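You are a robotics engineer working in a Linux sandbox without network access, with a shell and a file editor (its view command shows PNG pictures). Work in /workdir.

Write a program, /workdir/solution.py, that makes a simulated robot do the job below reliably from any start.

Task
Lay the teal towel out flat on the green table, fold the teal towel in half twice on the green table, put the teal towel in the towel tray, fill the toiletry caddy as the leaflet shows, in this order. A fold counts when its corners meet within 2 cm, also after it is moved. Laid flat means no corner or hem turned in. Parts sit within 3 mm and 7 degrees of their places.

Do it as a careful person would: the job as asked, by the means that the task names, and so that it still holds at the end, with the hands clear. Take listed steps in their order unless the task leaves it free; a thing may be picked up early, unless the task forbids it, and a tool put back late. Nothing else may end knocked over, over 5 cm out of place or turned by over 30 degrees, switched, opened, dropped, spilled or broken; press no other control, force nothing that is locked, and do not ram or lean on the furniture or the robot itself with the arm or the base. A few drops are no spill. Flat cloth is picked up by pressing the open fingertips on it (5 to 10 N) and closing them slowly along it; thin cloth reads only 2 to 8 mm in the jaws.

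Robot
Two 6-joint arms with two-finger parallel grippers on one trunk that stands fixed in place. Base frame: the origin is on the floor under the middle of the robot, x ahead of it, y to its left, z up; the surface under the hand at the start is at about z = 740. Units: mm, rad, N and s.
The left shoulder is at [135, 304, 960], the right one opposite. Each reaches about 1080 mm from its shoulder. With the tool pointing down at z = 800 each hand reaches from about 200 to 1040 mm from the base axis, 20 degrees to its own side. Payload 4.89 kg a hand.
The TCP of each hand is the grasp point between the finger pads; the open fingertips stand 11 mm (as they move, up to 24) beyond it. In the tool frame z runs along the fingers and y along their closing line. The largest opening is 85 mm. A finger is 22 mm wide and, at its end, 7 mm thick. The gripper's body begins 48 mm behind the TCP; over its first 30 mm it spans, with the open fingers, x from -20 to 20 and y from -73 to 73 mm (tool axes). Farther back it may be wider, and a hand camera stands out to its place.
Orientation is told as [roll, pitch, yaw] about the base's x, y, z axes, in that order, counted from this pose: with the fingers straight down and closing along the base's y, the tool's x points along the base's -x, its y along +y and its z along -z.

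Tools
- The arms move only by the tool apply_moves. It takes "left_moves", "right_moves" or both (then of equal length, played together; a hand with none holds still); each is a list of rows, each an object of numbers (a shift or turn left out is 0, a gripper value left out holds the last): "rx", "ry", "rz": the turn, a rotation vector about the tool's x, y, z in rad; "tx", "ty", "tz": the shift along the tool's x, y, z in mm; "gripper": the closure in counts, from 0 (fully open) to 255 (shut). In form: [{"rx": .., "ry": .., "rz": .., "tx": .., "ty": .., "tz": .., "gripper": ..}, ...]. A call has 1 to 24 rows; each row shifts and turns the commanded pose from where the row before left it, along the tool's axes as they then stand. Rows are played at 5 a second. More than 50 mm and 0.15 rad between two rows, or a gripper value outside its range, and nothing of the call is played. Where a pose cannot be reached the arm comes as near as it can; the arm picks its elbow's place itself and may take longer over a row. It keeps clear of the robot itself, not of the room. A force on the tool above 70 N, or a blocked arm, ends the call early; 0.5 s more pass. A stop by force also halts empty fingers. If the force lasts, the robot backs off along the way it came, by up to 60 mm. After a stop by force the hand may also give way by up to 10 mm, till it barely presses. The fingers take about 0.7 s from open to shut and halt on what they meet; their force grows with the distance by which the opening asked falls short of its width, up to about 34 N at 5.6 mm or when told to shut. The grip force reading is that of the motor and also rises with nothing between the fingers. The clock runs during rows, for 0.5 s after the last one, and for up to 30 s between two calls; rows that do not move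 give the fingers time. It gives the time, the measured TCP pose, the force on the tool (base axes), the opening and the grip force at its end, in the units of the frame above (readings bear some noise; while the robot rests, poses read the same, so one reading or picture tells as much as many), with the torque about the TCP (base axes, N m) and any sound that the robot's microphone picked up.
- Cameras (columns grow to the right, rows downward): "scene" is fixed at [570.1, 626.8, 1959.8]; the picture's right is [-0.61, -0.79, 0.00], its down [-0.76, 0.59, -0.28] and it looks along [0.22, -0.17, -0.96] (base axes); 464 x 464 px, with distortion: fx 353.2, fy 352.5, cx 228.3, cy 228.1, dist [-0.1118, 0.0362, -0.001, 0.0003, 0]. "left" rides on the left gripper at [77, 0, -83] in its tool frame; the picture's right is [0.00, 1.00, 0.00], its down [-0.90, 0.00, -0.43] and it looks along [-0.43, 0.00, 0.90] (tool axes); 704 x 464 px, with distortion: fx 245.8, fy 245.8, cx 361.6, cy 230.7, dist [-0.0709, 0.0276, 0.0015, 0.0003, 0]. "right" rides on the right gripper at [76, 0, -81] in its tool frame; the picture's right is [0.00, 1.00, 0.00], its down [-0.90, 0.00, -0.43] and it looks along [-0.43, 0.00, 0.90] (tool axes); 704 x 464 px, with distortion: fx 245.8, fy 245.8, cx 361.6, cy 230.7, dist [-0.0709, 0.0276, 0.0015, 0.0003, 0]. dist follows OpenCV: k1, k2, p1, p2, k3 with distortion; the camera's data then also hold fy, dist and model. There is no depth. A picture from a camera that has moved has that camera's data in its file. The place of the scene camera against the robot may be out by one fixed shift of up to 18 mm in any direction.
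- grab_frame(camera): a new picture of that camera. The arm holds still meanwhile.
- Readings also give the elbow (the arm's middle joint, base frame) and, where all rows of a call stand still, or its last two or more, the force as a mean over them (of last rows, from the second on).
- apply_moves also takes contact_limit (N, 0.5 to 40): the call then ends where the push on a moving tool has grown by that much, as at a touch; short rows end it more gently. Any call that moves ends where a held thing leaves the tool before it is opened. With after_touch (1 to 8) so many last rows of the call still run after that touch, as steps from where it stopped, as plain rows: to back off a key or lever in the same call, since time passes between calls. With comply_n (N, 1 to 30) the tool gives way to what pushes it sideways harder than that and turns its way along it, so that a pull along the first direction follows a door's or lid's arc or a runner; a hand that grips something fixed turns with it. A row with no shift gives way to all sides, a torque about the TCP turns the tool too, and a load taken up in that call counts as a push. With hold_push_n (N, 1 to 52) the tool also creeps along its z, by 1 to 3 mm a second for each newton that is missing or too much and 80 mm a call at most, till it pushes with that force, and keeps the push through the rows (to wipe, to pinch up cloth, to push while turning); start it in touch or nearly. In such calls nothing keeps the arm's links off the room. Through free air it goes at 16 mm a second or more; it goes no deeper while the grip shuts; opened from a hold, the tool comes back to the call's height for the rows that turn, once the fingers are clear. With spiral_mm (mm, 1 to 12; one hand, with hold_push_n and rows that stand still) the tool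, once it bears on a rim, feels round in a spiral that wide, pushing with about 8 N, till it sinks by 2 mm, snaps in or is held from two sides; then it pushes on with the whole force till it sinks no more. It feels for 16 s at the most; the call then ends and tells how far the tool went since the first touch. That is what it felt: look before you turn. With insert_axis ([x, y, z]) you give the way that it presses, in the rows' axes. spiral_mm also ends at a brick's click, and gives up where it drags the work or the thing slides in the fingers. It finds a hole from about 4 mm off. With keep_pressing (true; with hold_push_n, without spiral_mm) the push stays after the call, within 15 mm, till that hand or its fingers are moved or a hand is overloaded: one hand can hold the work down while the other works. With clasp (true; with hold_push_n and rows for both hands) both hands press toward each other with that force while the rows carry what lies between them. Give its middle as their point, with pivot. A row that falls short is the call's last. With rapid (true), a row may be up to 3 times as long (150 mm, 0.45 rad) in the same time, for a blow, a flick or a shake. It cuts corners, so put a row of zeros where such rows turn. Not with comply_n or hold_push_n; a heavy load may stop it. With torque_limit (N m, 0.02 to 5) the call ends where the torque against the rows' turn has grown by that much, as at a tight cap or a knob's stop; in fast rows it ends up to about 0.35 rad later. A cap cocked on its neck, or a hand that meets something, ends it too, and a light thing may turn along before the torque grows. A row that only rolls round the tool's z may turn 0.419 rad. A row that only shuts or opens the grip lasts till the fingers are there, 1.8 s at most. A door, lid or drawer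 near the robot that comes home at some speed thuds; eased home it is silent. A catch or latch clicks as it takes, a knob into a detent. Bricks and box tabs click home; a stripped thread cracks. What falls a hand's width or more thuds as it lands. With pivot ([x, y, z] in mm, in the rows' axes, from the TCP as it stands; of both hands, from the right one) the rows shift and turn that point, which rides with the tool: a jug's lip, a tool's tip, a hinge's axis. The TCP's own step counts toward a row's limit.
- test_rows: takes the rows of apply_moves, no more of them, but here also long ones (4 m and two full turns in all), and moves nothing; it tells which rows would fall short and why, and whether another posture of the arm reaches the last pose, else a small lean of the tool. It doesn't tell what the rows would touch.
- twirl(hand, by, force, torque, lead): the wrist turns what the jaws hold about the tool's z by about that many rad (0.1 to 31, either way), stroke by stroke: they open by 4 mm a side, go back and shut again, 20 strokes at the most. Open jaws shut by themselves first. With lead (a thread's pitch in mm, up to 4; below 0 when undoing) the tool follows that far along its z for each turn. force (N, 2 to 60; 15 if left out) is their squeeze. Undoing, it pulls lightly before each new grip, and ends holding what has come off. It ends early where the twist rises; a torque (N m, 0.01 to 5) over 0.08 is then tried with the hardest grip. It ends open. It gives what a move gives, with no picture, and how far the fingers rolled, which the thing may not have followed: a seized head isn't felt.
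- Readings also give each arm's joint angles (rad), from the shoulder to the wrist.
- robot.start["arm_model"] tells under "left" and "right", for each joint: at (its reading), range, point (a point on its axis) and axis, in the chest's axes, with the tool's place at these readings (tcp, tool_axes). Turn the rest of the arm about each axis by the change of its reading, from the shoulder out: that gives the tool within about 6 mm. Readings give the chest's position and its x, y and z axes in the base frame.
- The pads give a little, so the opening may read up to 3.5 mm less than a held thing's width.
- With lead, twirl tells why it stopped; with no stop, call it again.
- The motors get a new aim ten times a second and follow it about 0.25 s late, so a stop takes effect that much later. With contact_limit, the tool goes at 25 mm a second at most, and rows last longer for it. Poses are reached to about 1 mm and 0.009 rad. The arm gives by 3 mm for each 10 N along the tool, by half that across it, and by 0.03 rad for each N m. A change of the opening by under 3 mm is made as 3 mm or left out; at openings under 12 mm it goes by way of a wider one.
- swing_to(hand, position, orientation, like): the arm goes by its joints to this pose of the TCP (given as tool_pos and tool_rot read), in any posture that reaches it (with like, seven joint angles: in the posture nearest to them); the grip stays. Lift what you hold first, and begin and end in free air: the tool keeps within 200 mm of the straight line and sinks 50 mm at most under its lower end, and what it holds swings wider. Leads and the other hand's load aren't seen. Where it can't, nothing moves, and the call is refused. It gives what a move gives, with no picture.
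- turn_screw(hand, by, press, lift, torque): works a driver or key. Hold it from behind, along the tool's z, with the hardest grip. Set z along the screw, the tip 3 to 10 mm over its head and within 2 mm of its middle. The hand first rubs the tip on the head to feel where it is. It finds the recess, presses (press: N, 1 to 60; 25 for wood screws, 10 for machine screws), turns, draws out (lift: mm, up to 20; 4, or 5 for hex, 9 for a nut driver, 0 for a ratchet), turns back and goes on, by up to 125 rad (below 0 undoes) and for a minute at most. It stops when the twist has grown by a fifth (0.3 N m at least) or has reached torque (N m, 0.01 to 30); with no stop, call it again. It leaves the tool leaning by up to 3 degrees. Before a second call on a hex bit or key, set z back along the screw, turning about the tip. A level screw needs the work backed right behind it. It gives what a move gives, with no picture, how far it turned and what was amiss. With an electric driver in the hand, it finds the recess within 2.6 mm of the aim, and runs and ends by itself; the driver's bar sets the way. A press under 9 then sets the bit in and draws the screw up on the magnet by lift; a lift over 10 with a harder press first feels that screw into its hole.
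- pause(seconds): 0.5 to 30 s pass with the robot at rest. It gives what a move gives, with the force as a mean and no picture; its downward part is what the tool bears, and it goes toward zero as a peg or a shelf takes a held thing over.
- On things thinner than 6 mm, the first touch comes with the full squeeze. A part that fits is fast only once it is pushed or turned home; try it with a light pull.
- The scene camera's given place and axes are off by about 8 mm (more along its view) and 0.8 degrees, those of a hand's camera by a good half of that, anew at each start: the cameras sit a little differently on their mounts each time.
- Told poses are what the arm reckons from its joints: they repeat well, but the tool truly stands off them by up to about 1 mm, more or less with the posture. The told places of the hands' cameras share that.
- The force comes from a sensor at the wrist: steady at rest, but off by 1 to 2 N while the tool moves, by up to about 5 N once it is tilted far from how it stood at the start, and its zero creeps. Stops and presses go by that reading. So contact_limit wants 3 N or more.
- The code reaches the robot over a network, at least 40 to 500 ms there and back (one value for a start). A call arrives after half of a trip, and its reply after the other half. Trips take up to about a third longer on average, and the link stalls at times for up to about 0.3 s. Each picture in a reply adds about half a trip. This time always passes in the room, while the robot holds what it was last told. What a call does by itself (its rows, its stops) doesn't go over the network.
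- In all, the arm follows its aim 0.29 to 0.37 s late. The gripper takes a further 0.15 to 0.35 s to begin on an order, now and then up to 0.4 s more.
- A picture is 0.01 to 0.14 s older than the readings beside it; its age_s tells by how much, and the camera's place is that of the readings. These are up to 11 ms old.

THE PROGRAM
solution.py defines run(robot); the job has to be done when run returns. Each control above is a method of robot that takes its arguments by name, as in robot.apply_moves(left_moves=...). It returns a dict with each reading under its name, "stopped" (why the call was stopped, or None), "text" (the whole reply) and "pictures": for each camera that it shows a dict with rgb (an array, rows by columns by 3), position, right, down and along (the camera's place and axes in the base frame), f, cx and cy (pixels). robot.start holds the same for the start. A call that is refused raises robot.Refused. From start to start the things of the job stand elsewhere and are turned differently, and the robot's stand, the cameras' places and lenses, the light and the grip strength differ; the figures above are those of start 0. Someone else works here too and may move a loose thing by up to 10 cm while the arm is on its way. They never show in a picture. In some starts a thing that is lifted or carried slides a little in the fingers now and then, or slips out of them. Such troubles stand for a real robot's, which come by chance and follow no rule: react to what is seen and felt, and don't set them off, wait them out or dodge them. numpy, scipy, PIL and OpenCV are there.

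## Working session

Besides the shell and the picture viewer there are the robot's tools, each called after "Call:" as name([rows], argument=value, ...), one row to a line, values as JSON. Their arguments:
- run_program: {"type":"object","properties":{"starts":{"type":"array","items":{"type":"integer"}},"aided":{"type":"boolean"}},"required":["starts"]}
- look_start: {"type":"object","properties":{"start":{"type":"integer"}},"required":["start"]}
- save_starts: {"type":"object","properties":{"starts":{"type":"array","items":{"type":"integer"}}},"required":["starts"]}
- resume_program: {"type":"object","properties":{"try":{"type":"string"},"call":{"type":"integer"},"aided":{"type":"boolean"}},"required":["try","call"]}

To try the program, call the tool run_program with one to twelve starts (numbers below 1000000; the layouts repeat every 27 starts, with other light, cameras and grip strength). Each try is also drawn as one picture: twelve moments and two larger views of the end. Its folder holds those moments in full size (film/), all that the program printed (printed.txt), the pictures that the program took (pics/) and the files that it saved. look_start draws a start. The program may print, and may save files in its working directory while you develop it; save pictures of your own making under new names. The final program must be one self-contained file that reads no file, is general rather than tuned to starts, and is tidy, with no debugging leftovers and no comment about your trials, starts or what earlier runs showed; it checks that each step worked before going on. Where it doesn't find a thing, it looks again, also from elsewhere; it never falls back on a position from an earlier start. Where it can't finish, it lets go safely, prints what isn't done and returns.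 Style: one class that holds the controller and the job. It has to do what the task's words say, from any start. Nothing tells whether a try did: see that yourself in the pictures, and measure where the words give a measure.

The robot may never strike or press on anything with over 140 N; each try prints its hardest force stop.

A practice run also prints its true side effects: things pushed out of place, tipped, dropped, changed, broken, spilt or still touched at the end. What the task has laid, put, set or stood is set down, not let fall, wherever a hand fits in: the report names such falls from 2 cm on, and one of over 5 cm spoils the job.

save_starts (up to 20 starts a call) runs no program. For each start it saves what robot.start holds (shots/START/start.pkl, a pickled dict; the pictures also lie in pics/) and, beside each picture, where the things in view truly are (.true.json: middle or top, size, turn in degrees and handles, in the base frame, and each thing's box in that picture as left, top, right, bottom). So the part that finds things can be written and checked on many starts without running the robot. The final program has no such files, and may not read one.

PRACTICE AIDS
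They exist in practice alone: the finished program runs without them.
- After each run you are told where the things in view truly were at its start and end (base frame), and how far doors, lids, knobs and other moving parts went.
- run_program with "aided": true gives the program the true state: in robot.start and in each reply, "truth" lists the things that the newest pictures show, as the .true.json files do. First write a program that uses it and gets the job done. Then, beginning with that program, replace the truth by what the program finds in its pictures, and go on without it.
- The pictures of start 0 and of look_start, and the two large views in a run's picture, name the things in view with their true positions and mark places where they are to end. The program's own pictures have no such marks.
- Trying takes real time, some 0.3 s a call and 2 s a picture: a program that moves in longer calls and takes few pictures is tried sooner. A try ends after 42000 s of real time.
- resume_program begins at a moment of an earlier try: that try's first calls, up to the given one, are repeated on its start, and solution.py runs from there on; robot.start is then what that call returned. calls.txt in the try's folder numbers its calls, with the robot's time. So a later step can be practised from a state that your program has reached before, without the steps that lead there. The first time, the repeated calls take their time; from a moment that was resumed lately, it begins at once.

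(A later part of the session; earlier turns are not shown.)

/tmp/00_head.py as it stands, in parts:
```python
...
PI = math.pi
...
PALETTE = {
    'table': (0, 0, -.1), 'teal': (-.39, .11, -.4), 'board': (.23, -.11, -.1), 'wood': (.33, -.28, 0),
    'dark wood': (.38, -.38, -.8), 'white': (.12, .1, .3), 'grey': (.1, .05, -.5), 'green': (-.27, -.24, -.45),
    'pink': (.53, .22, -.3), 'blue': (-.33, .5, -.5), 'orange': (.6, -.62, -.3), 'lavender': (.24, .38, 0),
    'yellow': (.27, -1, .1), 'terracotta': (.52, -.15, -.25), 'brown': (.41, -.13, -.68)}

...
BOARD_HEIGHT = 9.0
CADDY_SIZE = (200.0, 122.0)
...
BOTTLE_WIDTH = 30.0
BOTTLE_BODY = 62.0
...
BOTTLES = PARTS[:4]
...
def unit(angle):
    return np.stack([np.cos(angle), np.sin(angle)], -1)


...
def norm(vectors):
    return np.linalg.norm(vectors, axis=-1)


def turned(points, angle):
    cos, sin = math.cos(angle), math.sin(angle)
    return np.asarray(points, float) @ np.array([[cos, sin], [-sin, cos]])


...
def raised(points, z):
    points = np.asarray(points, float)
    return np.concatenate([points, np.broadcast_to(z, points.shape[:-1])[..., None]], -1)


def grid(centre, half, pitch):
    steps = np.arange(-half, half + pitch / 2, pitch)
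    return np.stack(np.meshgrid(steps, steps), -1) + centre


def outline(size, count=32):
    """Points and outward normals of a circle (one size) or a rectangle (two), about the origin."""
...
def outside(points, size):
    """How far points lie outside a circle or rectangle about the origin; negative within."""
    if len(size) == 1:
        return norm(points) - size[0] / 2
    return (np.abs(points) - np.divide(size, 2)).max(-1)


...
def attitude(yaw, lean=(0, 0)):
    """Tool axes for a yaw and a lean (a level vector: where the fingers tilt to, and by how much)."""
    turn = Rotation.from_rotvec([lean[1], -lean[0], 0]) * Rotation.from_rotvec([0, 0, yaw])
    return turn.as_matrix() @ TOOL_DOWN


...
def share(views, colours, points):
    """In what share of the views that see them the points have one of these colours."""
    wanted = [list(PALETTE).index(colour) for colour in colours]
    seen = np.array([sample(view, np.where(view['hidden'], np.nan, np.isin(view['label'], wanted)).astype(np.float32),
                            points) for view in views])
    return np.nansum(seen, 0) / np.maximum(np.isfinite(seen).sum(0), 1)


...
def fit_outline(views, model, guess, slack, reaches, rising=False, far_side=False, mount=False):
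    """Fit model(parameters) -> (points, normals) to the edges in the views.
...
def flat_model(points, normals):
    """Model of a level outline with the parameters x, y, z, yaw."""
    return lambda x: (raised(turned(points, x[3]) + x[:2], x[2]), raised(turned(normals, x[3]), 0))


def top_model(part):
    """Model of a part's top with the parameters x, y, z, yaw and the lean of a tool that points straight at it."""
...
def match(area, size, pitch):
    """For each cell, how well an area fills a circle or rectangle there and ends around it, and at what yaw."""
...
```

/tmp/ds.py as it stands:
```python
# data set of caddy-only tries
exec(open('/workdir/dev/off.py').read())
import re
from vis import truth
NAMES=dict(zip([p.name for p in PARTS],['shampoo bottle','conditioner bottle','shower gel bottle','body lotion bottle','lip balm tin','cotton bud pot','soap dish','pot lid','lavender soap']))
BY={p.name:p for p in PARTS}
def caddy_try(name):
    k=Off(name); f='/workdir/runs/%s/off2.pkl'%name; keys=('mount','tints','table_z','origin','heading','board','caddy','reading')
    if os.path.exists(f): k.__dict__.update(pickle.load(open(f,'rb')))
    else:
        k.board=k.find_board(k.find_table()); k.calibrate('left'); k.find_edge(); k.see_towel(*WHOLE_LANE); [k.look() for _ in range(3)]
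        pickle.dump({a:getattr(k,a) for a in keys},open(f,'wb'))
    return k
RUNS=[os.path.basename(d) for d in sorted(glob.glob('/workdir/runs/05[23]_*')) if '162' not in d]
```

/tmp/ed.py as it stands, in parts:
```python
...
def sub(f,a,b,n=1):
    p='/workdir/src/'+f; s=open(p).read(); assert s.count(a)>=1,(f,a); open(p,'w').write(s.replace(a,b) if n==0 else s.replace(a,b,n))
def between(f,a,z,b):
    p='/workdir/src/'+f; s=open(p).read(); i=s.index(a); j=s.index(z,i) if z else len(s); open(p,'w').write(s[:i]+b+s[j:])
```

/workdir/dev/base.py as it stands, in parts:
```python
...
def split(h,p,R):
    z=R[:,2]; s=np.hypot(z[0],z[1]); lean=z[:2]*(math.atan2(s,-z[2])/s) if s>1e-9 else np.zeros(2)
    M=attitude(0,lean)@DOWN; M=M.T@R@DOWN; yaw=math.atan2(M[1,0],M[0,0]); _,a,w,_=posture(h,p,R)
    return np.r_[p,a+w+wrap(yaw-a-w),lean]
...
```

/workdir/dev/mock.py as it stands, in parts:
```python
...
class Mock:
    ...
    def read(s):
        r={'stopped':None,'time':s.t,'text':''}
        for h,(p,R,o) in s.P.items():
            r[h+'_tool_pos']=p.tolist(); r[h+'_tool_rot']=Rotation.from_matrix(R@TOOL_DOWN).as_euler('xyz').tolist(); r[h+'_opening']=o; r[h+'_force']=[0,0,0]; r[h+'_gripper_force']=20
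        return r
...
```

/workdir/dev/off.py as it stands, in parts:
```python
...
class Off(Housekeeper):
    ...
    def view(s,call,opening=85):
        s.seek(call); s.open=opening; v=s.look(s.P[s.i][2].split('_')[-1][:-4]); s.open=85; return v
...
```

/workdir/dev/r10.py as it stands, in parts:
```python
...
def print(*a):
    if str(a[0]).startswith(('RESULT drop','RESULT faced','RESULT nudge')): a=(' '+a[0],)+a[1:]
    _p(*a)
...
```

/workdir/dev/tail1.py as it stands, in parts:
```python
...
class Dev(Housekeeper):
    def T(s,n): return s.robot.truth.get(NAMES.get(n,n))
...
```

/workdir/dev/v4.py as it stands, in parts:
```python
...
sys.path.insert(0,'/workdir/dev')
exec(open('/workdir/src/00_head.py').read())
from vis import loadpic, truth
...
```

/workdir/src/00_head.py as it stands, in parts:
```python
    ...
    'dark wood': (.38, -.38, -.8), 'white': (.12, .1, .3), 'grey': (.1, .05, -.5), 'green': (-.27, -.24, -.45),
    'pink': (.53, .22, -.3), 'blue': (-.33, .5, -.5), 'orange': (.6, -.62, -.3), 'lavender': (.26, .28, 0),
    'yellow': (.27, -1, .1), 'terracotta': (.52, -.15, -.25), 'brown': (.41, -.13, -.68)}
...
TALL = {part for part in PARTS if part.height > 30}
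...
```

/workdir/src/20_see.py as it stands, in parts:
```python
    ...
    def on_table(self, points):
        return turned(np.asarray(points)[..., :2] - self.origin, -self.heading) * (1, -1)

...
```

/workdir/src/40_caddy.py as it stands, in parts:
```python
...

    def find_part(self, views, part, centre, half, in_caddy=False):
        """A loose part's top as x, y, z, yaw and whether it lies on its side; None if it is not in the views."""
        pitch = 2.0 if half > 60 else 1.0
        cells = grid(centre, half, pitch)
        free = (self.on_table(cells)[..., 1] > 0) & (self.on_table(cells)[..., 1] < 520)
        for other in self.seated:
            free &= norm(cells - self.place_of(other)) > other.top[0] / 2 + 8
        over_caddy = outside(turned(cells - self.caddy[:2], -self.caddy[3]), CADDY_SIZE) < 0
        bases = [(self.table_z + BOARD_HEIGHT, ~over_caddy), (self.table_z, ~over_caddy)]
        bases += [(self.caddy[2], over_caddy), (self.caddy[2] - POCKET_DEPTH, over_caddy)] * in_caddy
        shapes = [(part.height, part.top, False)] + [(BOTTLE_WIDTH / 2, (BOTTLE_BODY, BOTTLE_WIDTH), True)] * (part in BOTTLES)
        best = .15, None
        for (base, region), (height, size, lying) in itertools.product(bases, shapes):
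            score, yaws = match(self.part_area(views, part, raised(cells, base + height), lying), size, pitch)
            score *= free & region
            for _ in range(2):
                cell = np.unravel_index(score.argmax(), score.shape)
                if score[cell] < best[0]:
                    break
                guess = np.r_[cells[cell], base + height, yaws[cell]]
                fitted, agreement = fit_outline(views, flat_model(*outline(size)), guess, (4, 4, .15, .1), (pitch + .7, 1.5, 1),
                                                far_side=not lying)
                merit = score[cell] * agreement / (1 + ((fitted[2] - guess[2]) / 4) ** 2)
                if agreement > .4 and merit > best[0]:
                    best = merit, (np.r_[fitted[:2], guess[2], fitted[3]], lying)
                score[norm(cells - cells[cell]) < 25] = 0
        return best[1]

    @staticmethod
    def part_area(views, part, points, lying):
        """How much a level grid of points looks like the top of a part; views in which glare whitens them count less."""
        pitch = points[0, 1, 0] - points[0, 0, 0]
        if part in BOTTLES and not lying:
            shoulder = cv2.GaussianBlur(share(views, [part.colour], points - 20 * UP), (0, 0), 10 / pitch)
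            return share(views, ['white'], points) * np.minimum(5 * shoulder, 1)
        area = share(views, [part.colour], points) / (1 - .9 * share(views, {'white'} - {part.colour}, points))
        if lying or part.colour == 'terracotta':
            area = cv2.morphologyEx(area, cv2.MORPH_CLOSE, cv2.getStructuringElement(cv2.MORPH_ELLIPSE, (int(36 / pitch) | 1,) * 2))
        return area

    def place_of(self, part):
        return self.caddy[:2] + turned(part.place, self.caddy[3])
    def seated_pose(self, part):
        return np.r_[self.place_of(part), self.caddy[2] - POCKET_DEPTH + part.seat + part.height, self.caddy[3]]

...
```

View /tmp/a.png

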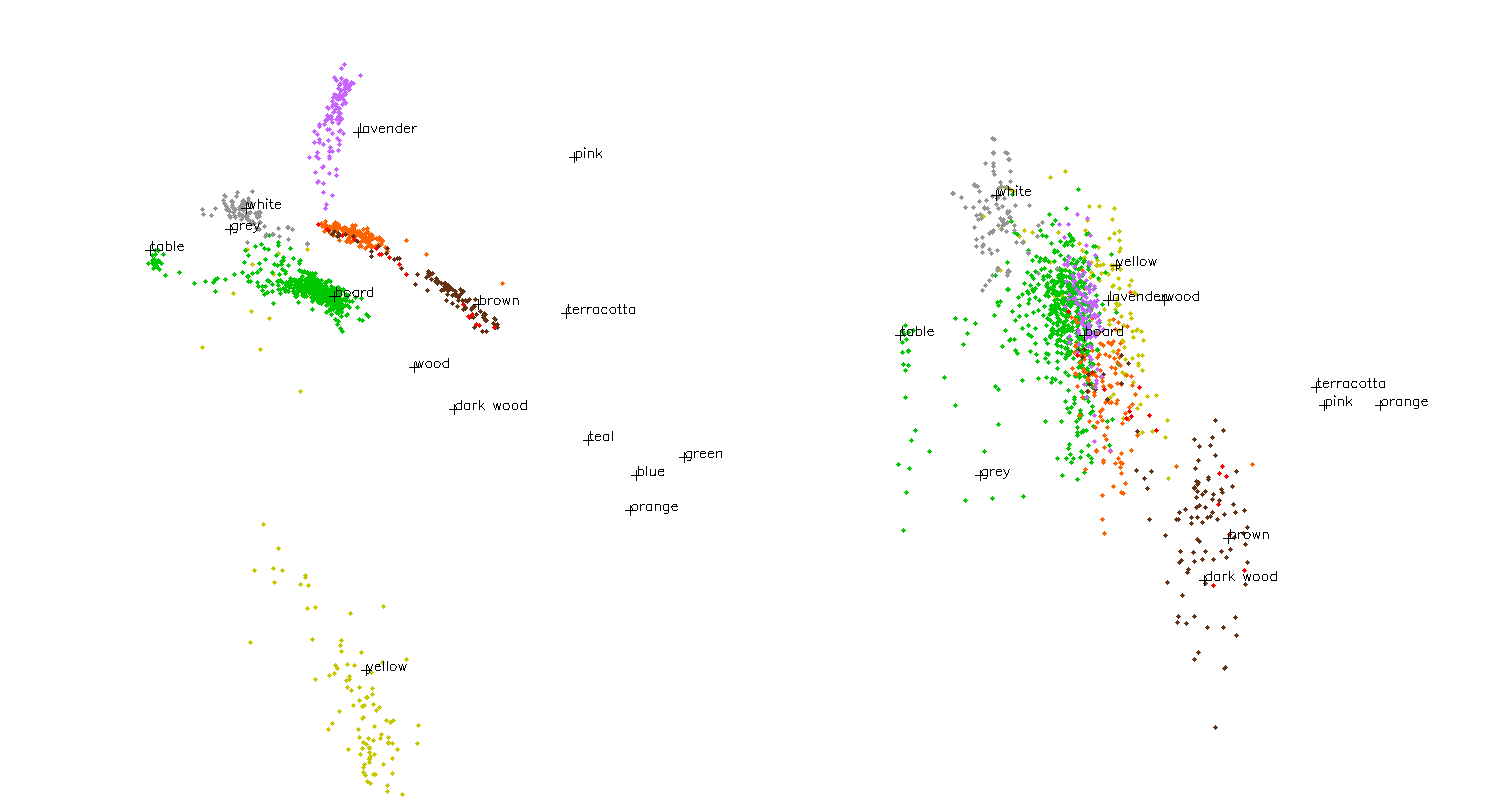

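```bash
cd /workdir; cp -r src src_053; python3 - <<'E'
exec(open('/tmp/ed.py').read())
sub('00_head.py',"'brown': (.41, -.13, -.68)}","'brown': (.41, -.13, -.68), 'faded brown': (.28, .02, -.25)}")
sub('00_head.py',"'lavender': (.26, .28, 0)","'lavender': (.24, .28, 0)")
f='40_caddy.py'
between(f,"    def find_part(","    @staticmethod\n    def part_area",'''    def find_part(self, views, part, centre, half, fallen=False):
        """A loose part's top as x, y, z, yaw and whether it lies on its side; None if it is not in the views.

        A part that may have fallen is sought at all heights, and on the caddy too.
        """
        pitch = 2.0 if half > 60 else 1.0
        cells = grid(centre, half, pitch)
        region = np.abs(self.on_table(cells)[..., 1] - 260) < 260
        region &= fallen | (outside(turned(cells - self.caddy[:2], -self.caddy[3]), CADDY_SIZE) > 0)
        levels = [0, BOARD_HEIGHT] + list(range(19, 30 if part in TALL else 70, 10)) * fallen
        shapes = [(part.height, part.top, False)] + [(BOTTLE_WIDTH / 2, (BOTTLE_BODY, BOTTLE_WIDTH), True)] * (part in BOTTLES)
        candidates = []
        for level, (height, size, lying) in itertools.product(levels, shapes):
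            points = raised(cells, self.table_z + level + height)
            score, yaws = match(self.part_area(views, part, points, lying), size, pitch)
            score *= region & np.all([norm(points - self.seated_pose(other)[:3]) > 7 for other in self.seated], 0)
            for _ in range(2):
                cell = np.unravel_index(score.argmax(), score.shape)
                candidates.append((score[cell], np.r_[points[cell], yaws[cell]], size, lying))
                score[norm(cells - cells[cell]) < 25] = 0
        best = .08 if fallen else .15, None
        for score, guess, size, lying in sorted(candidates, key=lambda candidate: -candidate[0]):
            if score > best[0]:
                fitted, agreement = fit_outline(views, flat_model(*outline(size)), guess, (4, 4, .15, .1), (pitch + .7, 1.5, 1),
                                                far_side=not lying)
                merit = score * agreement / (1 + ((fitted[2] - guess[2]) / (8 if fallen else 4)) ** 2)
                if merit > best[0] and (fallen or agreement > .4):
                    best = merit, (np.r_[fitted[:2], guess[2], fitted[3]], lying)
        return best[1]

''')
sub(f,"        area = share(views, [part.colour], points) /","        area = share(views, [colour for colour in PALETTE if part.colour in colour], points)\n        area /=")
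between(f,"    @staticmethod\n    def with_lean","    @staticmethod\n    def label_facing",'''    @staticmethod
    def with_lean(part, pose, views):
        """A standing part's pose together with its lean, and how well it agrees; the part may rest half on something."""
        upright = np.r_[pose, 0, 0]
        best = upright, fit_outline(views, top_model(part), upright, (4, 4, .15, .1, .001, .001), (1.5, 1), far_side=True)[1] + .1
        for lean in [(0, 0), *.4 * unit(np.arange(6) * PI / 3)] * (part not in BOTTLES):
            if best[1] < .95:
                fitted, agreement = fit_outline(views, top_model(part), np.r_[pose, lean], (4, 4, 6, .2, .4, .4), (5, 3, 2, 1.5, 1), far_side=True)
                if agreement > best[1] and norm(fitted[4:]) < .8:
                    best = fitted, agreement
        return best

''')
E
cat > /tmp/d2.py <<'E'
exec(open('/tmp/ds.py').read())
import time
mode=sys.argv[1]
for name in RUNS[int(sys.argv[2])::2]:
    k=caddy_try(name); L=open('/workdir/runs/%s/log.txt'%name).read().split('\n'); seen=set(); cur=None
    for l in L:
        m=re.search(r'  caddy True \S+ \[(.*?)\]',l)
        if m: k.caddy=k.caddy+np.array(m.group(1).split(),float)/[1,1,1,57.3]
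        if 'seat True' in l: k.seated.add(cur)
        m=re.match(r'#(\d+) t\d+ inspect (.*?) \[(.*?)\] (lying)?.*array\(\[(.*?)\]\), (\S+), (\d+)',l)
        if not m: continue
        part=cur=BY[m.group(2)]; first=part not in seen; seen.add(part)
        if mode=='fallen' and first or mode=='first' and not first: continue
        pose=np.array(m.group(3).split(),float); T=pose[:3]-np.array(m.group(5).split(','),float); tilt=int(m.group(7))%180; c=int(m.group(1))
        views=[k.view(c) for c in [p[0] for p in k.P if p[0]<=c][-(4 if part in BOTTLES else 3):]]; t=time.time()
        r=k.find_part(views,part,pose[:2]+(4,-3),50,not first)
        if r is None: print(name,c,part.name,'NONE',tilt); continue
        if r[1] or m.group(4):
            if not (r[1] and m.group(4)) or norm(r[0][:3]-pose[:3])>2: print(name,c,part.name,'lying',r,pose)
            continue
        p,a=k.with_lean(part,r[0],views); z=attitude(p[3],p[4:])[:,2]; cen=p[:3]+z*part.height/2
        top=top_model(part)(p)[0][:,2].max()+3.5*(part.name=='soap')
        e=np.r_[cen[:2]-T[:2],top-T[2]]
        if norm(e[:2])>2.5 or abs(e[2])>2.5 or tilt or p[4:].any() or a<.65: print(name,c,part.name,e,'tilt %d true %d'%(norm(p[4:])*57.3,tilt),'a %.2f'%a,'t %.1f'%(time.time()-t))
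E
python3 /tmp/d2.py fallen 0 > /tmp/o0 2>&1 & python3 /tmp/d2.py fallen 1 > /tmp/o1 2>&1; wait; cat /tmp/o0 /tmp/o1
```

```text
053_start163 362 cotton bud pot [ -1.5   0.8 -10.8] tilt 7 true 0 a 0.95 t 0.8
053_start163 434 soap dish [-1.3 -2.9 -1. ] tilt 0 true 0 a 1.10 t 0.5
053_start166 72 shampoo lying (array([635. , 280.4, 773.6,   2.3]), True) [633.8 279.3 763.6   2.3]
053_start166 93 shampoo lying (array([632.5, 277.9, 773.6,   2.3]), True) [633.4 279.8 763.6   2.3]
053_start172 298 shampoo lying (array([962.8, -73.3, 764. ,   1.5]), True) [965.5 -73.7 755.    1.5]
053_start172 622 cotton bud pot [ -3.2   0.9 -10. ] tilt 0 true 0 a 0.99 t 0.2
053_start172 708 soap dish [-11.2   8.8  -0. ] tilt 0 true 14 a 1.10 t 0.5
053_start172 857 soap [-11.6   6.7  -2.8] tilt 17 true 14 a 0.78 t 1.6
053_start172 900 soap [-1.   0.8  6.9] tilt 33 true 14 a 0.90 t 1.1
053_start172 944 soap [-1.3  1.7  8. ] tilt 38 true 14 a 0.92 t 1.1
053_start177 398 cotton bud pot [  9.2   6.8 -19.8] tilt 0 true 0 a 0.80 t 0.9
053_start184 226 shower gel lying (array([733. , 229.8, 783.9,   2.8]), True) [733.2 231.8 783.9   2.8]
053_start184 366 lip balm tin [-23.2 -14.9  13.9] tilt 0 true 34 a 0.85 t 1.0
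052_start158 109 conditioner lying (array([586.1, 232.7, 773.6,   2.4]), True) [588.2 232.7 763.6   2.4]
053_start164 164 shower gel lying (array([631.6,  12.2, 773.4,   2.6]), True) [632.8  14.7 763.4   2.6]
053_start164 337 cotton bud pot [-2.7 -2.5 -0.6] tilt 0 true 0 a 1.01 t 0.1
053_start164 385 soap dish [-8.3  3.9 -6.6] tilt 0 true 21 a 1.07 t 0.5
053_start164 405 soap dish [-0.9 -3.2 -0.8] tilt 22 true 21 a 0.98 t 0.7
053_start164 425 soap dish [-7.1  2.9  3.5] tilt 22 true 21 a 0.98 t 0.7
053_start164 445 soap dish [-3.  -0.3 -0.4] tilt 18 true 21 a 0.98 t 0.7
053_start164 465 soap dish [-0.4 -0.2 -0.8] tilt 16 true 16 a 0.97 t 0.8
053_start164 538 pot lid [-3.5 -1.6 -0.6] tilt 0 true 0 a 0.94 t 0.7
053_start164 588 soap NONE 0
053_start164 610 soap [-6.4 -6.9  1.6] tilt 6 true 0 a 0.97 t 0.6
053_start164 632 soap [-4.4 -4.4  2.1] tilt 10 true 0 a 0.94 t 0.8
053_start168 354 body lotion lying (array([ 679.9, -300.6,  763.3,    2.6]), True) [ 678.1 -305.2  763.3    2.6]
053_start168 439 body lotion lying (array([ 679.3, -304.6,  763.3,    2.6]), True) [ 675.2 -308.3  763.3    2.4]
053_start168 592 soap dish [-1.   1.2 -4.7] tilt 0 true 7 a 1.10 t 0.5
053_start171 390 cotton bud pot [ 8.4  5.  -5.4] tilt 11 true 0 a 0.92 t 0.9
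053_start171 539 soap [-25.2  22.   -0.3] tilt 0 true 0 a 0.77 t 1.4
053_start174 130 conditioner lying (array([ 640.2, -113.4,  773.4,    0.8]), True) [ 641.3 -115.   763.4    0.8]
053_start174 405 cotton bud pot [  9.7   6.8 -22.6] tilt 0 true 26 a 1.03 t 0.2
053_start174 444 cotton bud pot [  9.5   6.4 -22.6] tilt 0 true 26 a 1.07 t 0.2
053_start174 483 cotton bud pot [  9.5   7.2 -22.6] tilt 0 true 26 a 1.03 t 0.2
053_start174 520 cotton bud pot [  9.8   6.7 -22.6] tilt 0 true 26 a 1.00 t 0.2
053_start174 559 cotton bud pot [  1.6   3.3 -12.6] tilt 0 true 26 a 1.06 t 0.3
053_start174 744 soap [ 1.8 -0.1 -9.6] tilt 0 true 0 a 0.50 t 1.4
053_start180 582 soap [ 0.4 -0.2 -0.8] tilt 0 true 0 a 0.50 t 1.2
```

```bash
cd /workdir; ls; wc -l src/*.py; cat src/40_caddy.py
```

```text
__pycache__
dev
pics
runs
shots
solution.py
src
src_027
src_029
src_030
src_031
src_032
src_035
src_042
src_045
src_048
src_049
src_051
src_053
start0
  376 src/00_head.py
   80 src/10_motion.py
  147 src/20_see.py
  595 src/30_towel.py
   52 src/35_job.py
  385 src/40_caddy.py
    4 src/90_run.py
 1639 total

    # ------------------------------------------------------------ finding toiletries

    def find_part(self, views, part, centre, half, fallen=False):
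        """A loose part's top as x, y, z, yaw and whether it lies on its side; None if it is not in the views.

        A part that may have fallen is sought at all heights, and on the caddy too.
        """
        pitch = 2.0 if half > 60 else 1.0
        cells = grid(centre, half, pitch)
        region = np.abs(self.on_table(cells)[..., 1] - 260) < 260
        region &= fallen | (outside(turned(cells - self.caddy[:2], -self.caddy[3]), CADDY_SIZE) > 0)
        levels = [0, BOARD_HEIGHT] + list(range(19, 30 if part in TALL else 70, 10)) * fallen
        shapes = [(part.height, part.top, False)] + [(BOTTLE_WIDTH / 2, (BOTTLE_BODY, BOTTLE_WIDTH), True)] * (part in BOTTLES)
        candidates = []
        for level, (height, size, lying) in itertools.product(levels, shapes):
            points = raised(cells, self.table_z + level + height)
            score, yaws = match(self.part_area(views, part, points, lying), size, pitch)
            score *= region & np.all([norm(points - self.seated_pose(other)[:3]) > 7 for other in self.seated], 0)
            for _ in range(2):
                cell = np.unravel_index(score.argmax(), score.shape)
                candidates.append((score[cell], np.r_[points[cell], yaws[cell]], size, lying))
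                score[norm(cells - cells[cell]) < 25] = 0
        best = .08 if fallen else .15, None
        for score, guess, size, lying in sorted(candidates, key=lambda candidate: -candidate[0]):
            if score > best[0]:
                fitted, agreement = fit_outline(views, flat_model(*outline(size)), guess, (4, 4, .15, .1), (pitch + .7, 1.5, 1),
                                                far_side=not lying)
                merit = score * agreement / (1 + ((fitted[2] - guess[2]) / (8 if fallen else 4)) ** 2)
                if merit > best[0] and (fallen or agreement > .4):
                    best = merit, (np.r_[fitted[:2], guess[2], fitted[3]], lying)
        return best[1]

    @staticmethod
    def part_area(views, part, points, lying):
        """How much a level grid of points looks like the top of a part; views in which glare whitens them count less."""
        pitch = points[0, 1, 0] - points[0, 0, 0]
        if part in BOTTLES and not lying:
            shoulder = cv2.GaussianBlur(share(views, [part.colour], points - 20 * UP), (0, 0), 10 / pitch)
            return share(views, ['white'], points) * np.minimum(5 * shoulder, 1)
        area = share(views, [colour for colour in PALETTE if part.colour in colour], points)
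        area /= (1 - .9 * share(views, {'white'} - {part.colour}, points))
        if lying or part.colour == 'terracotta':
            area = cv2.morphologyEx(area, cv2.MORPH_CLOSE, cv2.getStructuringElement(cv2.MORPH_ELLIPSE, (int(36 / pitch) | 1,) * 2))
        return area

    def place_of(self, part):
        return self.caddy[:2] + turned(part.place, self.caddy[3])

    def seated_pose(self, part):
        return np.r_[self.place_of(part), self.caddy[2] - POCKET_DEPTH + part.seat + part.height, self.caddy[3]]

    def survey(self, attempt=0):
        """Look over the board from three sides and note where the loose parts are; later attempts look wider and aslant."""
        self.rise()
        views = [self.look_at(self.world(self.board + np.multiply(offset, 1 + attempt / 2)), 320, turn, .4 * (attempt % 2))
                 for offset, turn in (((0, -100), -1.2), ((0, -60), .3), ((-40, 0), 1.9), ((110, -20), 1.0))[:3 + (attempt > 0)]]
        self.track_caddy(views)
        self.last_seen = {}
        for part in PARTS:
            found = part not in self.seated and self.find_part(views, part, self.world(self.board)[:2], 330 + 50 * attempt, attempt > 1)
            if found:
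                self.last_seen[part] = found

    def rise(self, height=150):
        climb = self.table_z + height - self.pose('left')[0][2]
        if climb > 0:
            self.shift(['left'], climb * UP, rest=0)

    def circle(self, xy, count, height=150, lean=0.0):
        """Pictures with the open hand over one point, at evenly spread turns of the wrist; a lean gets round glare."""
        self.rise(height)
        position = raised(xy, self.table_z + height)
        first = math.copysign(PI - PI / count, posture('left', *self.pose('left'))[2])
        views = []
        for yaw in posture('left', position, TOOL_DOWN)[1] + np.linspace(first, -first, count):
            self.go(position - raised(200 * lean * unit(yaw), 0), attitude(yaw, lean * unit(yaw)), opening=85, rest=2)
            views.append(self.look())
        self.forget_moved(views)
        return views

    def forget_moved(self, views):
        """Forget the tall parts whose places are in view without them."""
        for part, (at, _) in list(self.last_seen.items()):
            body = raised(grid(at[:2], 21, 3), at[2] - 20)
            if part in TALL and share(views, PALETTE, body).mean() > .8 and share(views, [part.colour], body).mean() < .03:
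                del self.last_seen[part]

    def inspect(self, part):
        """Find a part and look at it from all round; gives its pose, whether it lies, and the views."""
        for attempt in range(5):
            if part not in self.last_seen:
                self.survey(attempt)
            if part not in self.last_seen:
                continue
            pose, _ = self.last_seen.pop(part)
            views = self.circle(pose[:2], 4 if part in BOTTLES else 3, lean=.25 * (attempt % 2))
            found = self.find_part(views, part, pose[:2], 50, attempt > 1)
            if found:
                self.last_seen[part] = found
                if norm(found[0][:2] - pose[:2]) < 15:
                    return (*found, views)
        raise RuntimeError(f'the {part.name} was not found')

    @staticmethod
    def with_lean(part, pose, views):
        """A standing part's pose together with its lean, and how well it agrees; the part may rest half on something."""
        upright = np.r_[pose, 0, 0]
        best = upright, fit_outline(views, top_model(part), upright, (4, 4, .15, .1, .001, .001), (1.5, 1), far_side=True)[1] + .1
        for lean in [(0, 0), *.4 * unit(np.arange(6) * PI / 3)] * (part not in BOTTLES):
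            if best[1] < .95:
                fitted, agreement = fit_outline(views, top_model(part), np.r_[pose, lean], (4, 4, 6, .2, .4, .4), (5, 3, 2, 1.5, 1), far_side=True)
                if agreement > best[1] and norm(fitted[4:]) < .8:
                    best = fitted, agreement
        return best

    @staticmethod
    def label_facing(part, pose, views):
        """The bearing of the pale label on a standing bottle."""
        around = np.radians(np.arange(360))
        heights = pose[2] - part.height + np.r_[24:42:2, 12:18:2, 48:54:2]
        surface = raised(np.tile(pose[:2] + BOTTLE_WIDTH / 2 * unit(around), (len(heights), 1, 1)), heights[:, None])
        pale, weights = [], []
        for view in views:
            tint = sample(view, view['tint'], surface)[..., :2]
            pale.append(norm(tint[:9].mean(0) - tint[9:].mean(0)))
            weights.append(np.maximum(np.cos(around - bearing(view['position'] - pose[:3])) - .45, 1e-3) ** 2 * np.isfinite(pale[-1]))
        pale = (np.nan_to_num(pale) * weights).sum(0) / (np.sum(weights, 0) + 1e-9)
        beyond = np.abs(wrap(around[:, None] - around)) - LABEL_HALF_ANGLE
        return around[(-np.sign(beyond) * (np.exp(-(beyond / .15) ** 2) + .1) @ pale).argmax()]

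    # ------------------------------------------------------------ handling toiletries

    def gaps(self, part, points):
        """For each thing on the board other than a part: its top, and how far points lie beside it."""
        things = [(self.caddy, CADDY_SIZE)] + [(self.seated_pose(other), other.foot or other.top) for other in self.seated]
        things += [(at + (0, 0, 15, 0), (90, 30)) if lying else (at, other.foot or other.top)
                   for other, (at, lying) in self.last_seen.items() if other is not part]
        return [(at[2], outside(turned(points - at[:2], -at[3]), size)) for at, size in things]

    def gap_to_others(self, part, points, height):
        """The least gap between points and the things other than a part that reach over a height."""
        return min([gap.min() for top, gap in self.gaps(part, points) if top > height] + [200])

    def free_place(self, part):
        """A clear place on the near part of the table, to stand a part on."""
        places = [(u, v) for u in range(-140, 0, 20) for v in (100, 150)]
        return self.world(max(places, key=lambda place: min(
            self.room(np.array(place)), self.gap_to_others(part, self.world([place])[:, :2], 0), 100) - place[1] / 10))[:2]

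    def choose_yaws(self, part, pose, facing):
        """The room for the fingers, the tool's yaw for taking a part, and its yaw against the caddy for setting it down."""
        fingers = np.array([(x, y * (part.top[0] / 2 + 15)) for x in (-11, 0, 11) for y in (-1, 1)])
        plans = []
        for pick in (pose[3] + np.array([PI / 2, -PI / 2]) if len(part.top) == 2 else np.arange(0, 2 * PI, PI / 12)):
            room = min(self.gap_to_others(part, pose[:2] + turned(fingers, pick), pose[2] - part.hold - 3), 12)
            if facing is None:
                puts = [PI / 2, -PI / 2] + [PI / 2 - .3, PI / 2 + .3] * (len(part.top) == 1)
            else:
                puts = [pick - facing - PI / 2]
            for put in puts:
                if self.can_turn_to(pose[:2], pick) and self.can_turn_to(self.place_of(part), self.caddy[3] + put):
                    plans.append((room - abs(wrap(put - PI / 2)) - .2 * abs(wrap(self.caddy[3] + put - pick)), room, pick, put))
        return max(plans)[1:]

    def settle(self, point, axes, drop):
        """Bring the point that lies a drop below the TCP to a place, as nearly as the arm can."""
        for _ in range(3):
            self.go(point - drop * axes[:, 2], axes, step=20, rest=2)
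            position, now = self.pose('left')
            if norm((point - position - drop * now[:, 2])[:2]) < .35:
                break

    def take(self, part, pose, yaw):
        """Grip a standing part by its top; False if it has moved meanwhile or is not held."""
        axes, width = attitude(yaw, pose[4:]), part.top[0]
        self.go(raised(pose[:2], self.pose('left')[0][2]), axes, opening=width + 14, rest=0)
        self.settle(pose[:3] - 14 * axes[:, 2], axes, fingertip(width))
        views = [self.look()]
        self.forget_moved(views)
        again, agreement = fit_outline(views, top_model(part), pose, (4, 4, .1, .1, .001, .001), (2, 1.2), far_side=True)
        if agreement < .35 or norm(again[:2] - pose[:2]) > 2.5:
            return False
        if not self.shift(['left'], (14 + part.hold) * axes[:, 2], step=5, contact_limit=6):
            return False
        self.set_fingers(['left'], width - 5)
        return self.holds(width)

    def holds(self, width):
        return width - 4 < self.opening('left') < width + 3 and self.reading['left_gripper_force'] > 5

    def release(self, width):
        self.set_fingers(['left'], min(width + 9, 85))
        self.shift(['left'], -22 * self.pose('left')[1][:, 2], step=8, rest=0)

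    def bring(self, part, drop, xy, yaw):
        """Carry a held part to a point, round the tall things and low over the others; False if it is lost on the way."""
        start, goal = (coordinates('left', *pose)[:4] for pose in (self.pose('left'), (raised(xy, 900), attitude(yaw))))
        along = np.linspace(0, 1, math.ceil(max(norm(goal[:2] - start[:2]) / 16, abs(goal[3] - start[3]) / .14)) + 2)[:, None]
        ways = start[:2] + along * (goal - start)[:2] + np.sin(PI * along) * grid(0, 120, 30).reshape(-1, 1, 2)
        yaws = start[3] + along * (goal - start)[3]
        body = np.vstack([raised(outline((part.foot or part.top)[::-1], 16)[0], 0),
                          [(x, side * (part.top[0] / 2 + out), part.height - part.hold + up)
                           for x in (-11, 11) for side in (-1, 1) for out, up in ((9, 0), (30, 25))]])
        points = ways[:, :, None] + body[:, :1] * unit(yaws) + body[:, 1:2] * unit(yaws + PI / 2)
        floor = self.table_z + (OVER_LOW_PARTS if TALL <= {part, *self.seated, *self.last_seen} else OVER_ALL_PARTS)
        feet = np.max([np.where(gap < 9, top + 10 - body[:, 2], 0).max(2) for top, gap in self.gaps(part, points)], 0)
        feet = ndimage.maximum_filter1d(np.maximum(feet, floor), 3)
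        astray = np.maximum(outside(self.on_table(ways) - (-240, 240), (480, 360)), 0)
        best = (norm(np.gradient(ways, axis=1)) * (feet - floor + 12 + astray)).sum(1).argmin()
        stations = [{'left': (raised(point, foot + drop), attitude(turn))} for point, foot, turn in zip(ways[best], feet[best], yaws[:, 0])]
        return self.move(stations[0], step=15) and self.move(*stations, step=25, rest=2) and self.holds(part.top[0])

    def seat(self, part, axes, drop, offset):
        """Lower a held part into its place; True if it went all the way.

        Feeling round shakes the caddy, so it is kept for a part that a straight push does not bring in.
        """
        floor = self.caddy[2] - POCKET_DEPTH + part.seat

        def short():
            return self.pose('left')[0][2] - drop - floor > 3

        self.settle(raised(self.place_of(part), floor + 16) - offset * axes[:, 0], axes, drop)
        self.shift(['left'], -18 * UP, step=2, contact_limit=4)
        for search in ({}, {'spiral_mm': 3}):
            if short() and self.holds(part.top[0]):
                self.play({'left': [{}] * 5}, hold_push_n=8, **search)
        return not short()

    def nudge(self, part, pose):
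        """Slide a low part to where the fingers have more room beside it, without pushing it off the board."""
        rim = pose[:2] + turned(outline(part.top)[0], pose[3])
        on_board = pose[2] > self.table_z + part.height + BOARD_HEIGHT / 2

        def merit(offset):
            gaps = [self.gap_to_others(part, rim + way * offset, 0) for way in (.3, .6, 1)]
            overhang = on_board * max(self.room(self.on_table(rim + offset)).max(), 0)
            return 3 * min(*gaps, 0) + min(gaps[-1], 25) + self.choose_yaws(part, pose + np.r_[offset, 0, 0], None)[0] - 3 * overhang

        offset = max((length * unit(way) for length in (25, 40) for way in np.arange(0, 2 * PI, PI / 12)), key=merit)
        self.slide(self.on_table(pose), self.on_table(pose[:2] + offset) - self.on_table(pose), 8)
        self.last_seen[part] = pose + np.r_[offset, 0, 0], False

    def put_in(self, part, attempt):
        """One try at moving a part to its place in the caddy; what does not go in is stood on the table."""
        pose, lying, views = self.inspect(part)
        if lying:
            return self.stand_up(part, pose, views)
        room, pick, put = self.choose_yaws(part, pose, self.label_facing(part, pose, views) if part in BOTTLES else None)
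        if part.height < 25 and (room < 1.5 and attempt % 3 < 2 or attempt == 4):
            return self.nudge(part, pose)
        pose, width = self.with_lean(part, pose, views), part.top[0]
        del self.last_seen[part]
        if not self.take(part, pose, pick):
            return self.release(width + 7)
        offset, _, drop = (pose[:3] - self.pose('left')[0]) @ attitude(pick, pose[4:]) + (0, 0, part.height)
        for aside in ((0, 0), (0, -30)):
            if (self.holds(width) and self.bring(part, drop, self.place_of(part) + turned(aside, self.caddy[3]), self.caddy[3] + put)
                    and self.track_caddy([self.look(load=part)]) and self.bring(part, drop, self.place_of(part), self.caddy[3] + put)
                    and self.seat(part, attitude(self.caddy[3] + put), drop, offset)):
                self.seated.add(part)
                return self.release(width)
        place = self.free_place(part)
        if self.holds(width) and self.bring(part, drop, place, pick):
            self.set_down(place, attitude(pick), drop * UP)
            self.last_seen[part] = np.r_[place, self.table_z + part.height, pose[3]], False
        else:
            self.last_seen = {}
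        self.release(width + 7)

    def set_down(self, xy, axes, over_foot):
        """Stand the held part on the table below it; over_foot leads from its foot to the TCP."""
        self.go(raised(xy, self.table_z + 14) + over_foot, axes, step=25)
        self.shift(['left'], -20 * UP, step=2, contact_limit=3.5)

    def stand_up(self, part, pose, views):
        """Take a lying bottle across its body and stand it on the table, the hand level and beyond the table's edge."""
        del self.last_seen[part]
        ends = [grid(pose[:2] + side * (BOTTLE_BODY / 2 + 8) * unit(pose[3]), 5, 1) for side in (1, -1)]
        cap = pose[3] + PI * np.argmax([share(views, ['white'], raised(end, pose[2] + 5)).mean() for end in ends])
        cap += next(aside for aside in (0, .1, -.1, .2, -.2, .3, -.3) if self.can_turn_to(pose[:2], cap + aside + PI))
        axes = attitude(cap + PI, -.15 * unit(cap))
        middle = pose[:3] + raised(8 * unit(cap), 0)
        self.go(middle - 110 * axes[:, 2], axes, opening=56, rest=0)
        self.go(middle - 50 * axes[:, 2], axes)
        if self.go(middle - 14 * axes[:, 2], axes, step=5, contact_limit=6):
            self.set_fingers(['left'], BOTTLE_WIDTH - 5)
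            self.rise(170)
        if not self.holds(BOTTLE_WIDTH):
            return self.release(47)
        place, toward = self.free_place(part), self.heading - PI / 2
        self.go(raised(place, self.table_z + 170), attitude(toward + PI), step=30, rest=0)
        axes = attitude(toward + PI, (PI / 2 - .15) * unit(toward))
        over_foot = (BOTTLE_BODY / 2 + 8) * UP - 14 * axes[:, 2]
        self.go(raised(place, self.table_z + 110) + over_foot, axes, step=25, rest=0)
        self.set_down(place, axes, over_foot)
        self.release(47)
        self.move({'left': (raised(place - 60 * unit(toward), self.table_z + 130), axes)},
                  {'left': (raised(place, self.table_z + 170), attitude(toward + PI))}, step=25, rest=0)
        self.last_seen[part] = np.r_[place, self.table_z + part.height, 0], False

    # ------------------------------------------------------------ the caddy's part of the job

    def find_seated(self, part, views):
        """The x, y, z, yaw of a part's top if it is to be seen in its place, else None."""
        expected = self.seated_pose(part)
        fitted, agreement = fit_outline(views, flat_model(*outline(part.top)), expected, (4, 4, 1, .1), (2, 1.2), far_side=True)
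        if agreement < .3 or norm(fitted[:2] - expected[:2]) > 4 or abs(fitted[2] - expected[2]) > 5:
            return None
        return np.r_[fitted[:2], expected[2], fitted[3]]

    def face_label(self, part):
        """Look at a seated bottle's label and turn the bottle till it faces the caddy's front."""
        for _ in range(4):
            views = self.circle(self.place_of(part), 4)
            self.track_caddy(views)
            pose = self.find_seated(part, views)
            askew = 0 if pose is None else wrap(self.caddy[3] - PI / 2 - self.label_facing(part, pose, views))
            if abs(askew) < .06:
                return
            askew = np.clip(askew, -.8, .8)
            yaw = self.caddy[3] + PI / 2
            yaw += PI * (not all(self.can_turn_to(pose[:2], yaw + turn) for turn in np.linspace(-askew, askew, 5) / 2))
            if self.take(part, np.r_[pose, 0, 0], yaw - askew / 2):
                self.go(self.pose('left')[0] + 2 * UP, attitude(yaw + askew / 2), rest=2)
                self.shift(['left'], -2 * UP)
            self.release(part.top[0])

    def misplaced(self):
        """The parts that are not to be seen in their places; the pot is judged by its lid, the dish by its soap."""
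        views = self.circle(self.caddy[:2], 4, 190)
        self.track_caddy(views)
        return {part for part in self.seated if self.find_seated(part, views) is None
                and not any(other.place == part.place and other.seat > part.seat for other in self.seated)}

    def do_caddy(self):
        """Put the parts in, in the leaflet's order, till all are seen in their places."""
        self.park('right')
        self.survey()
        for _ in range(3):
            for part in (part for part in PARTS if part not in self.seated):
                for attempt in range(8):
                    if part not in self.seated:
                        self.put_in(part, attempt)
                if part not in self.seated:
                    raise RuntimeError(f'the {part.name} did not go into its place')
                if part in BOTTLES:
                    self.face_label(part)
            self.seated -= self.misplaced()
            if len(self.seated) == len(PARTS):
                return
        raise RuntimeError('not all toiletries are in their places')

    # ------------------------------------------------------------ the whole job

    def get_bearings(self):
        self.board = self.find_board(self.find_table())
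        self.calibrate('right')
        self.park('right')
        self.calibrate('left')
        self.find_edge()
        self.survey()

    def clear_away(self):
        """Set down what the hands still hold and take them back."""
        if self.heading is not None and any(map(self.has_cloth, HANDS)):
            self.put_down()
        elif self.reading['left_gripper_force'] > 5 and self.opening('left') < 62:
            self.shift(['left'], (self.table_z - self.pose('left')[0][2]) * UP, step=5, contact_limit=4)
            self.release(self.opening('left'))
        for hand in HANDS:
            self.park(hand)

    def work(self):
        steps = [('finding the table and the caddy', self.get_bearings),
                 ('laying out, folding and putting away the towel', self.do_towel),
                 ('filling the caddy', self.do_caddy)]
        try:
            while steps:
                steps[0][1]()
                steps.pop(0)
        except Exception as failure:
            print(f'Stopped: {failure}. Not done:', '; '.join(name for name, _ in steps))
        self.clear_away()
```

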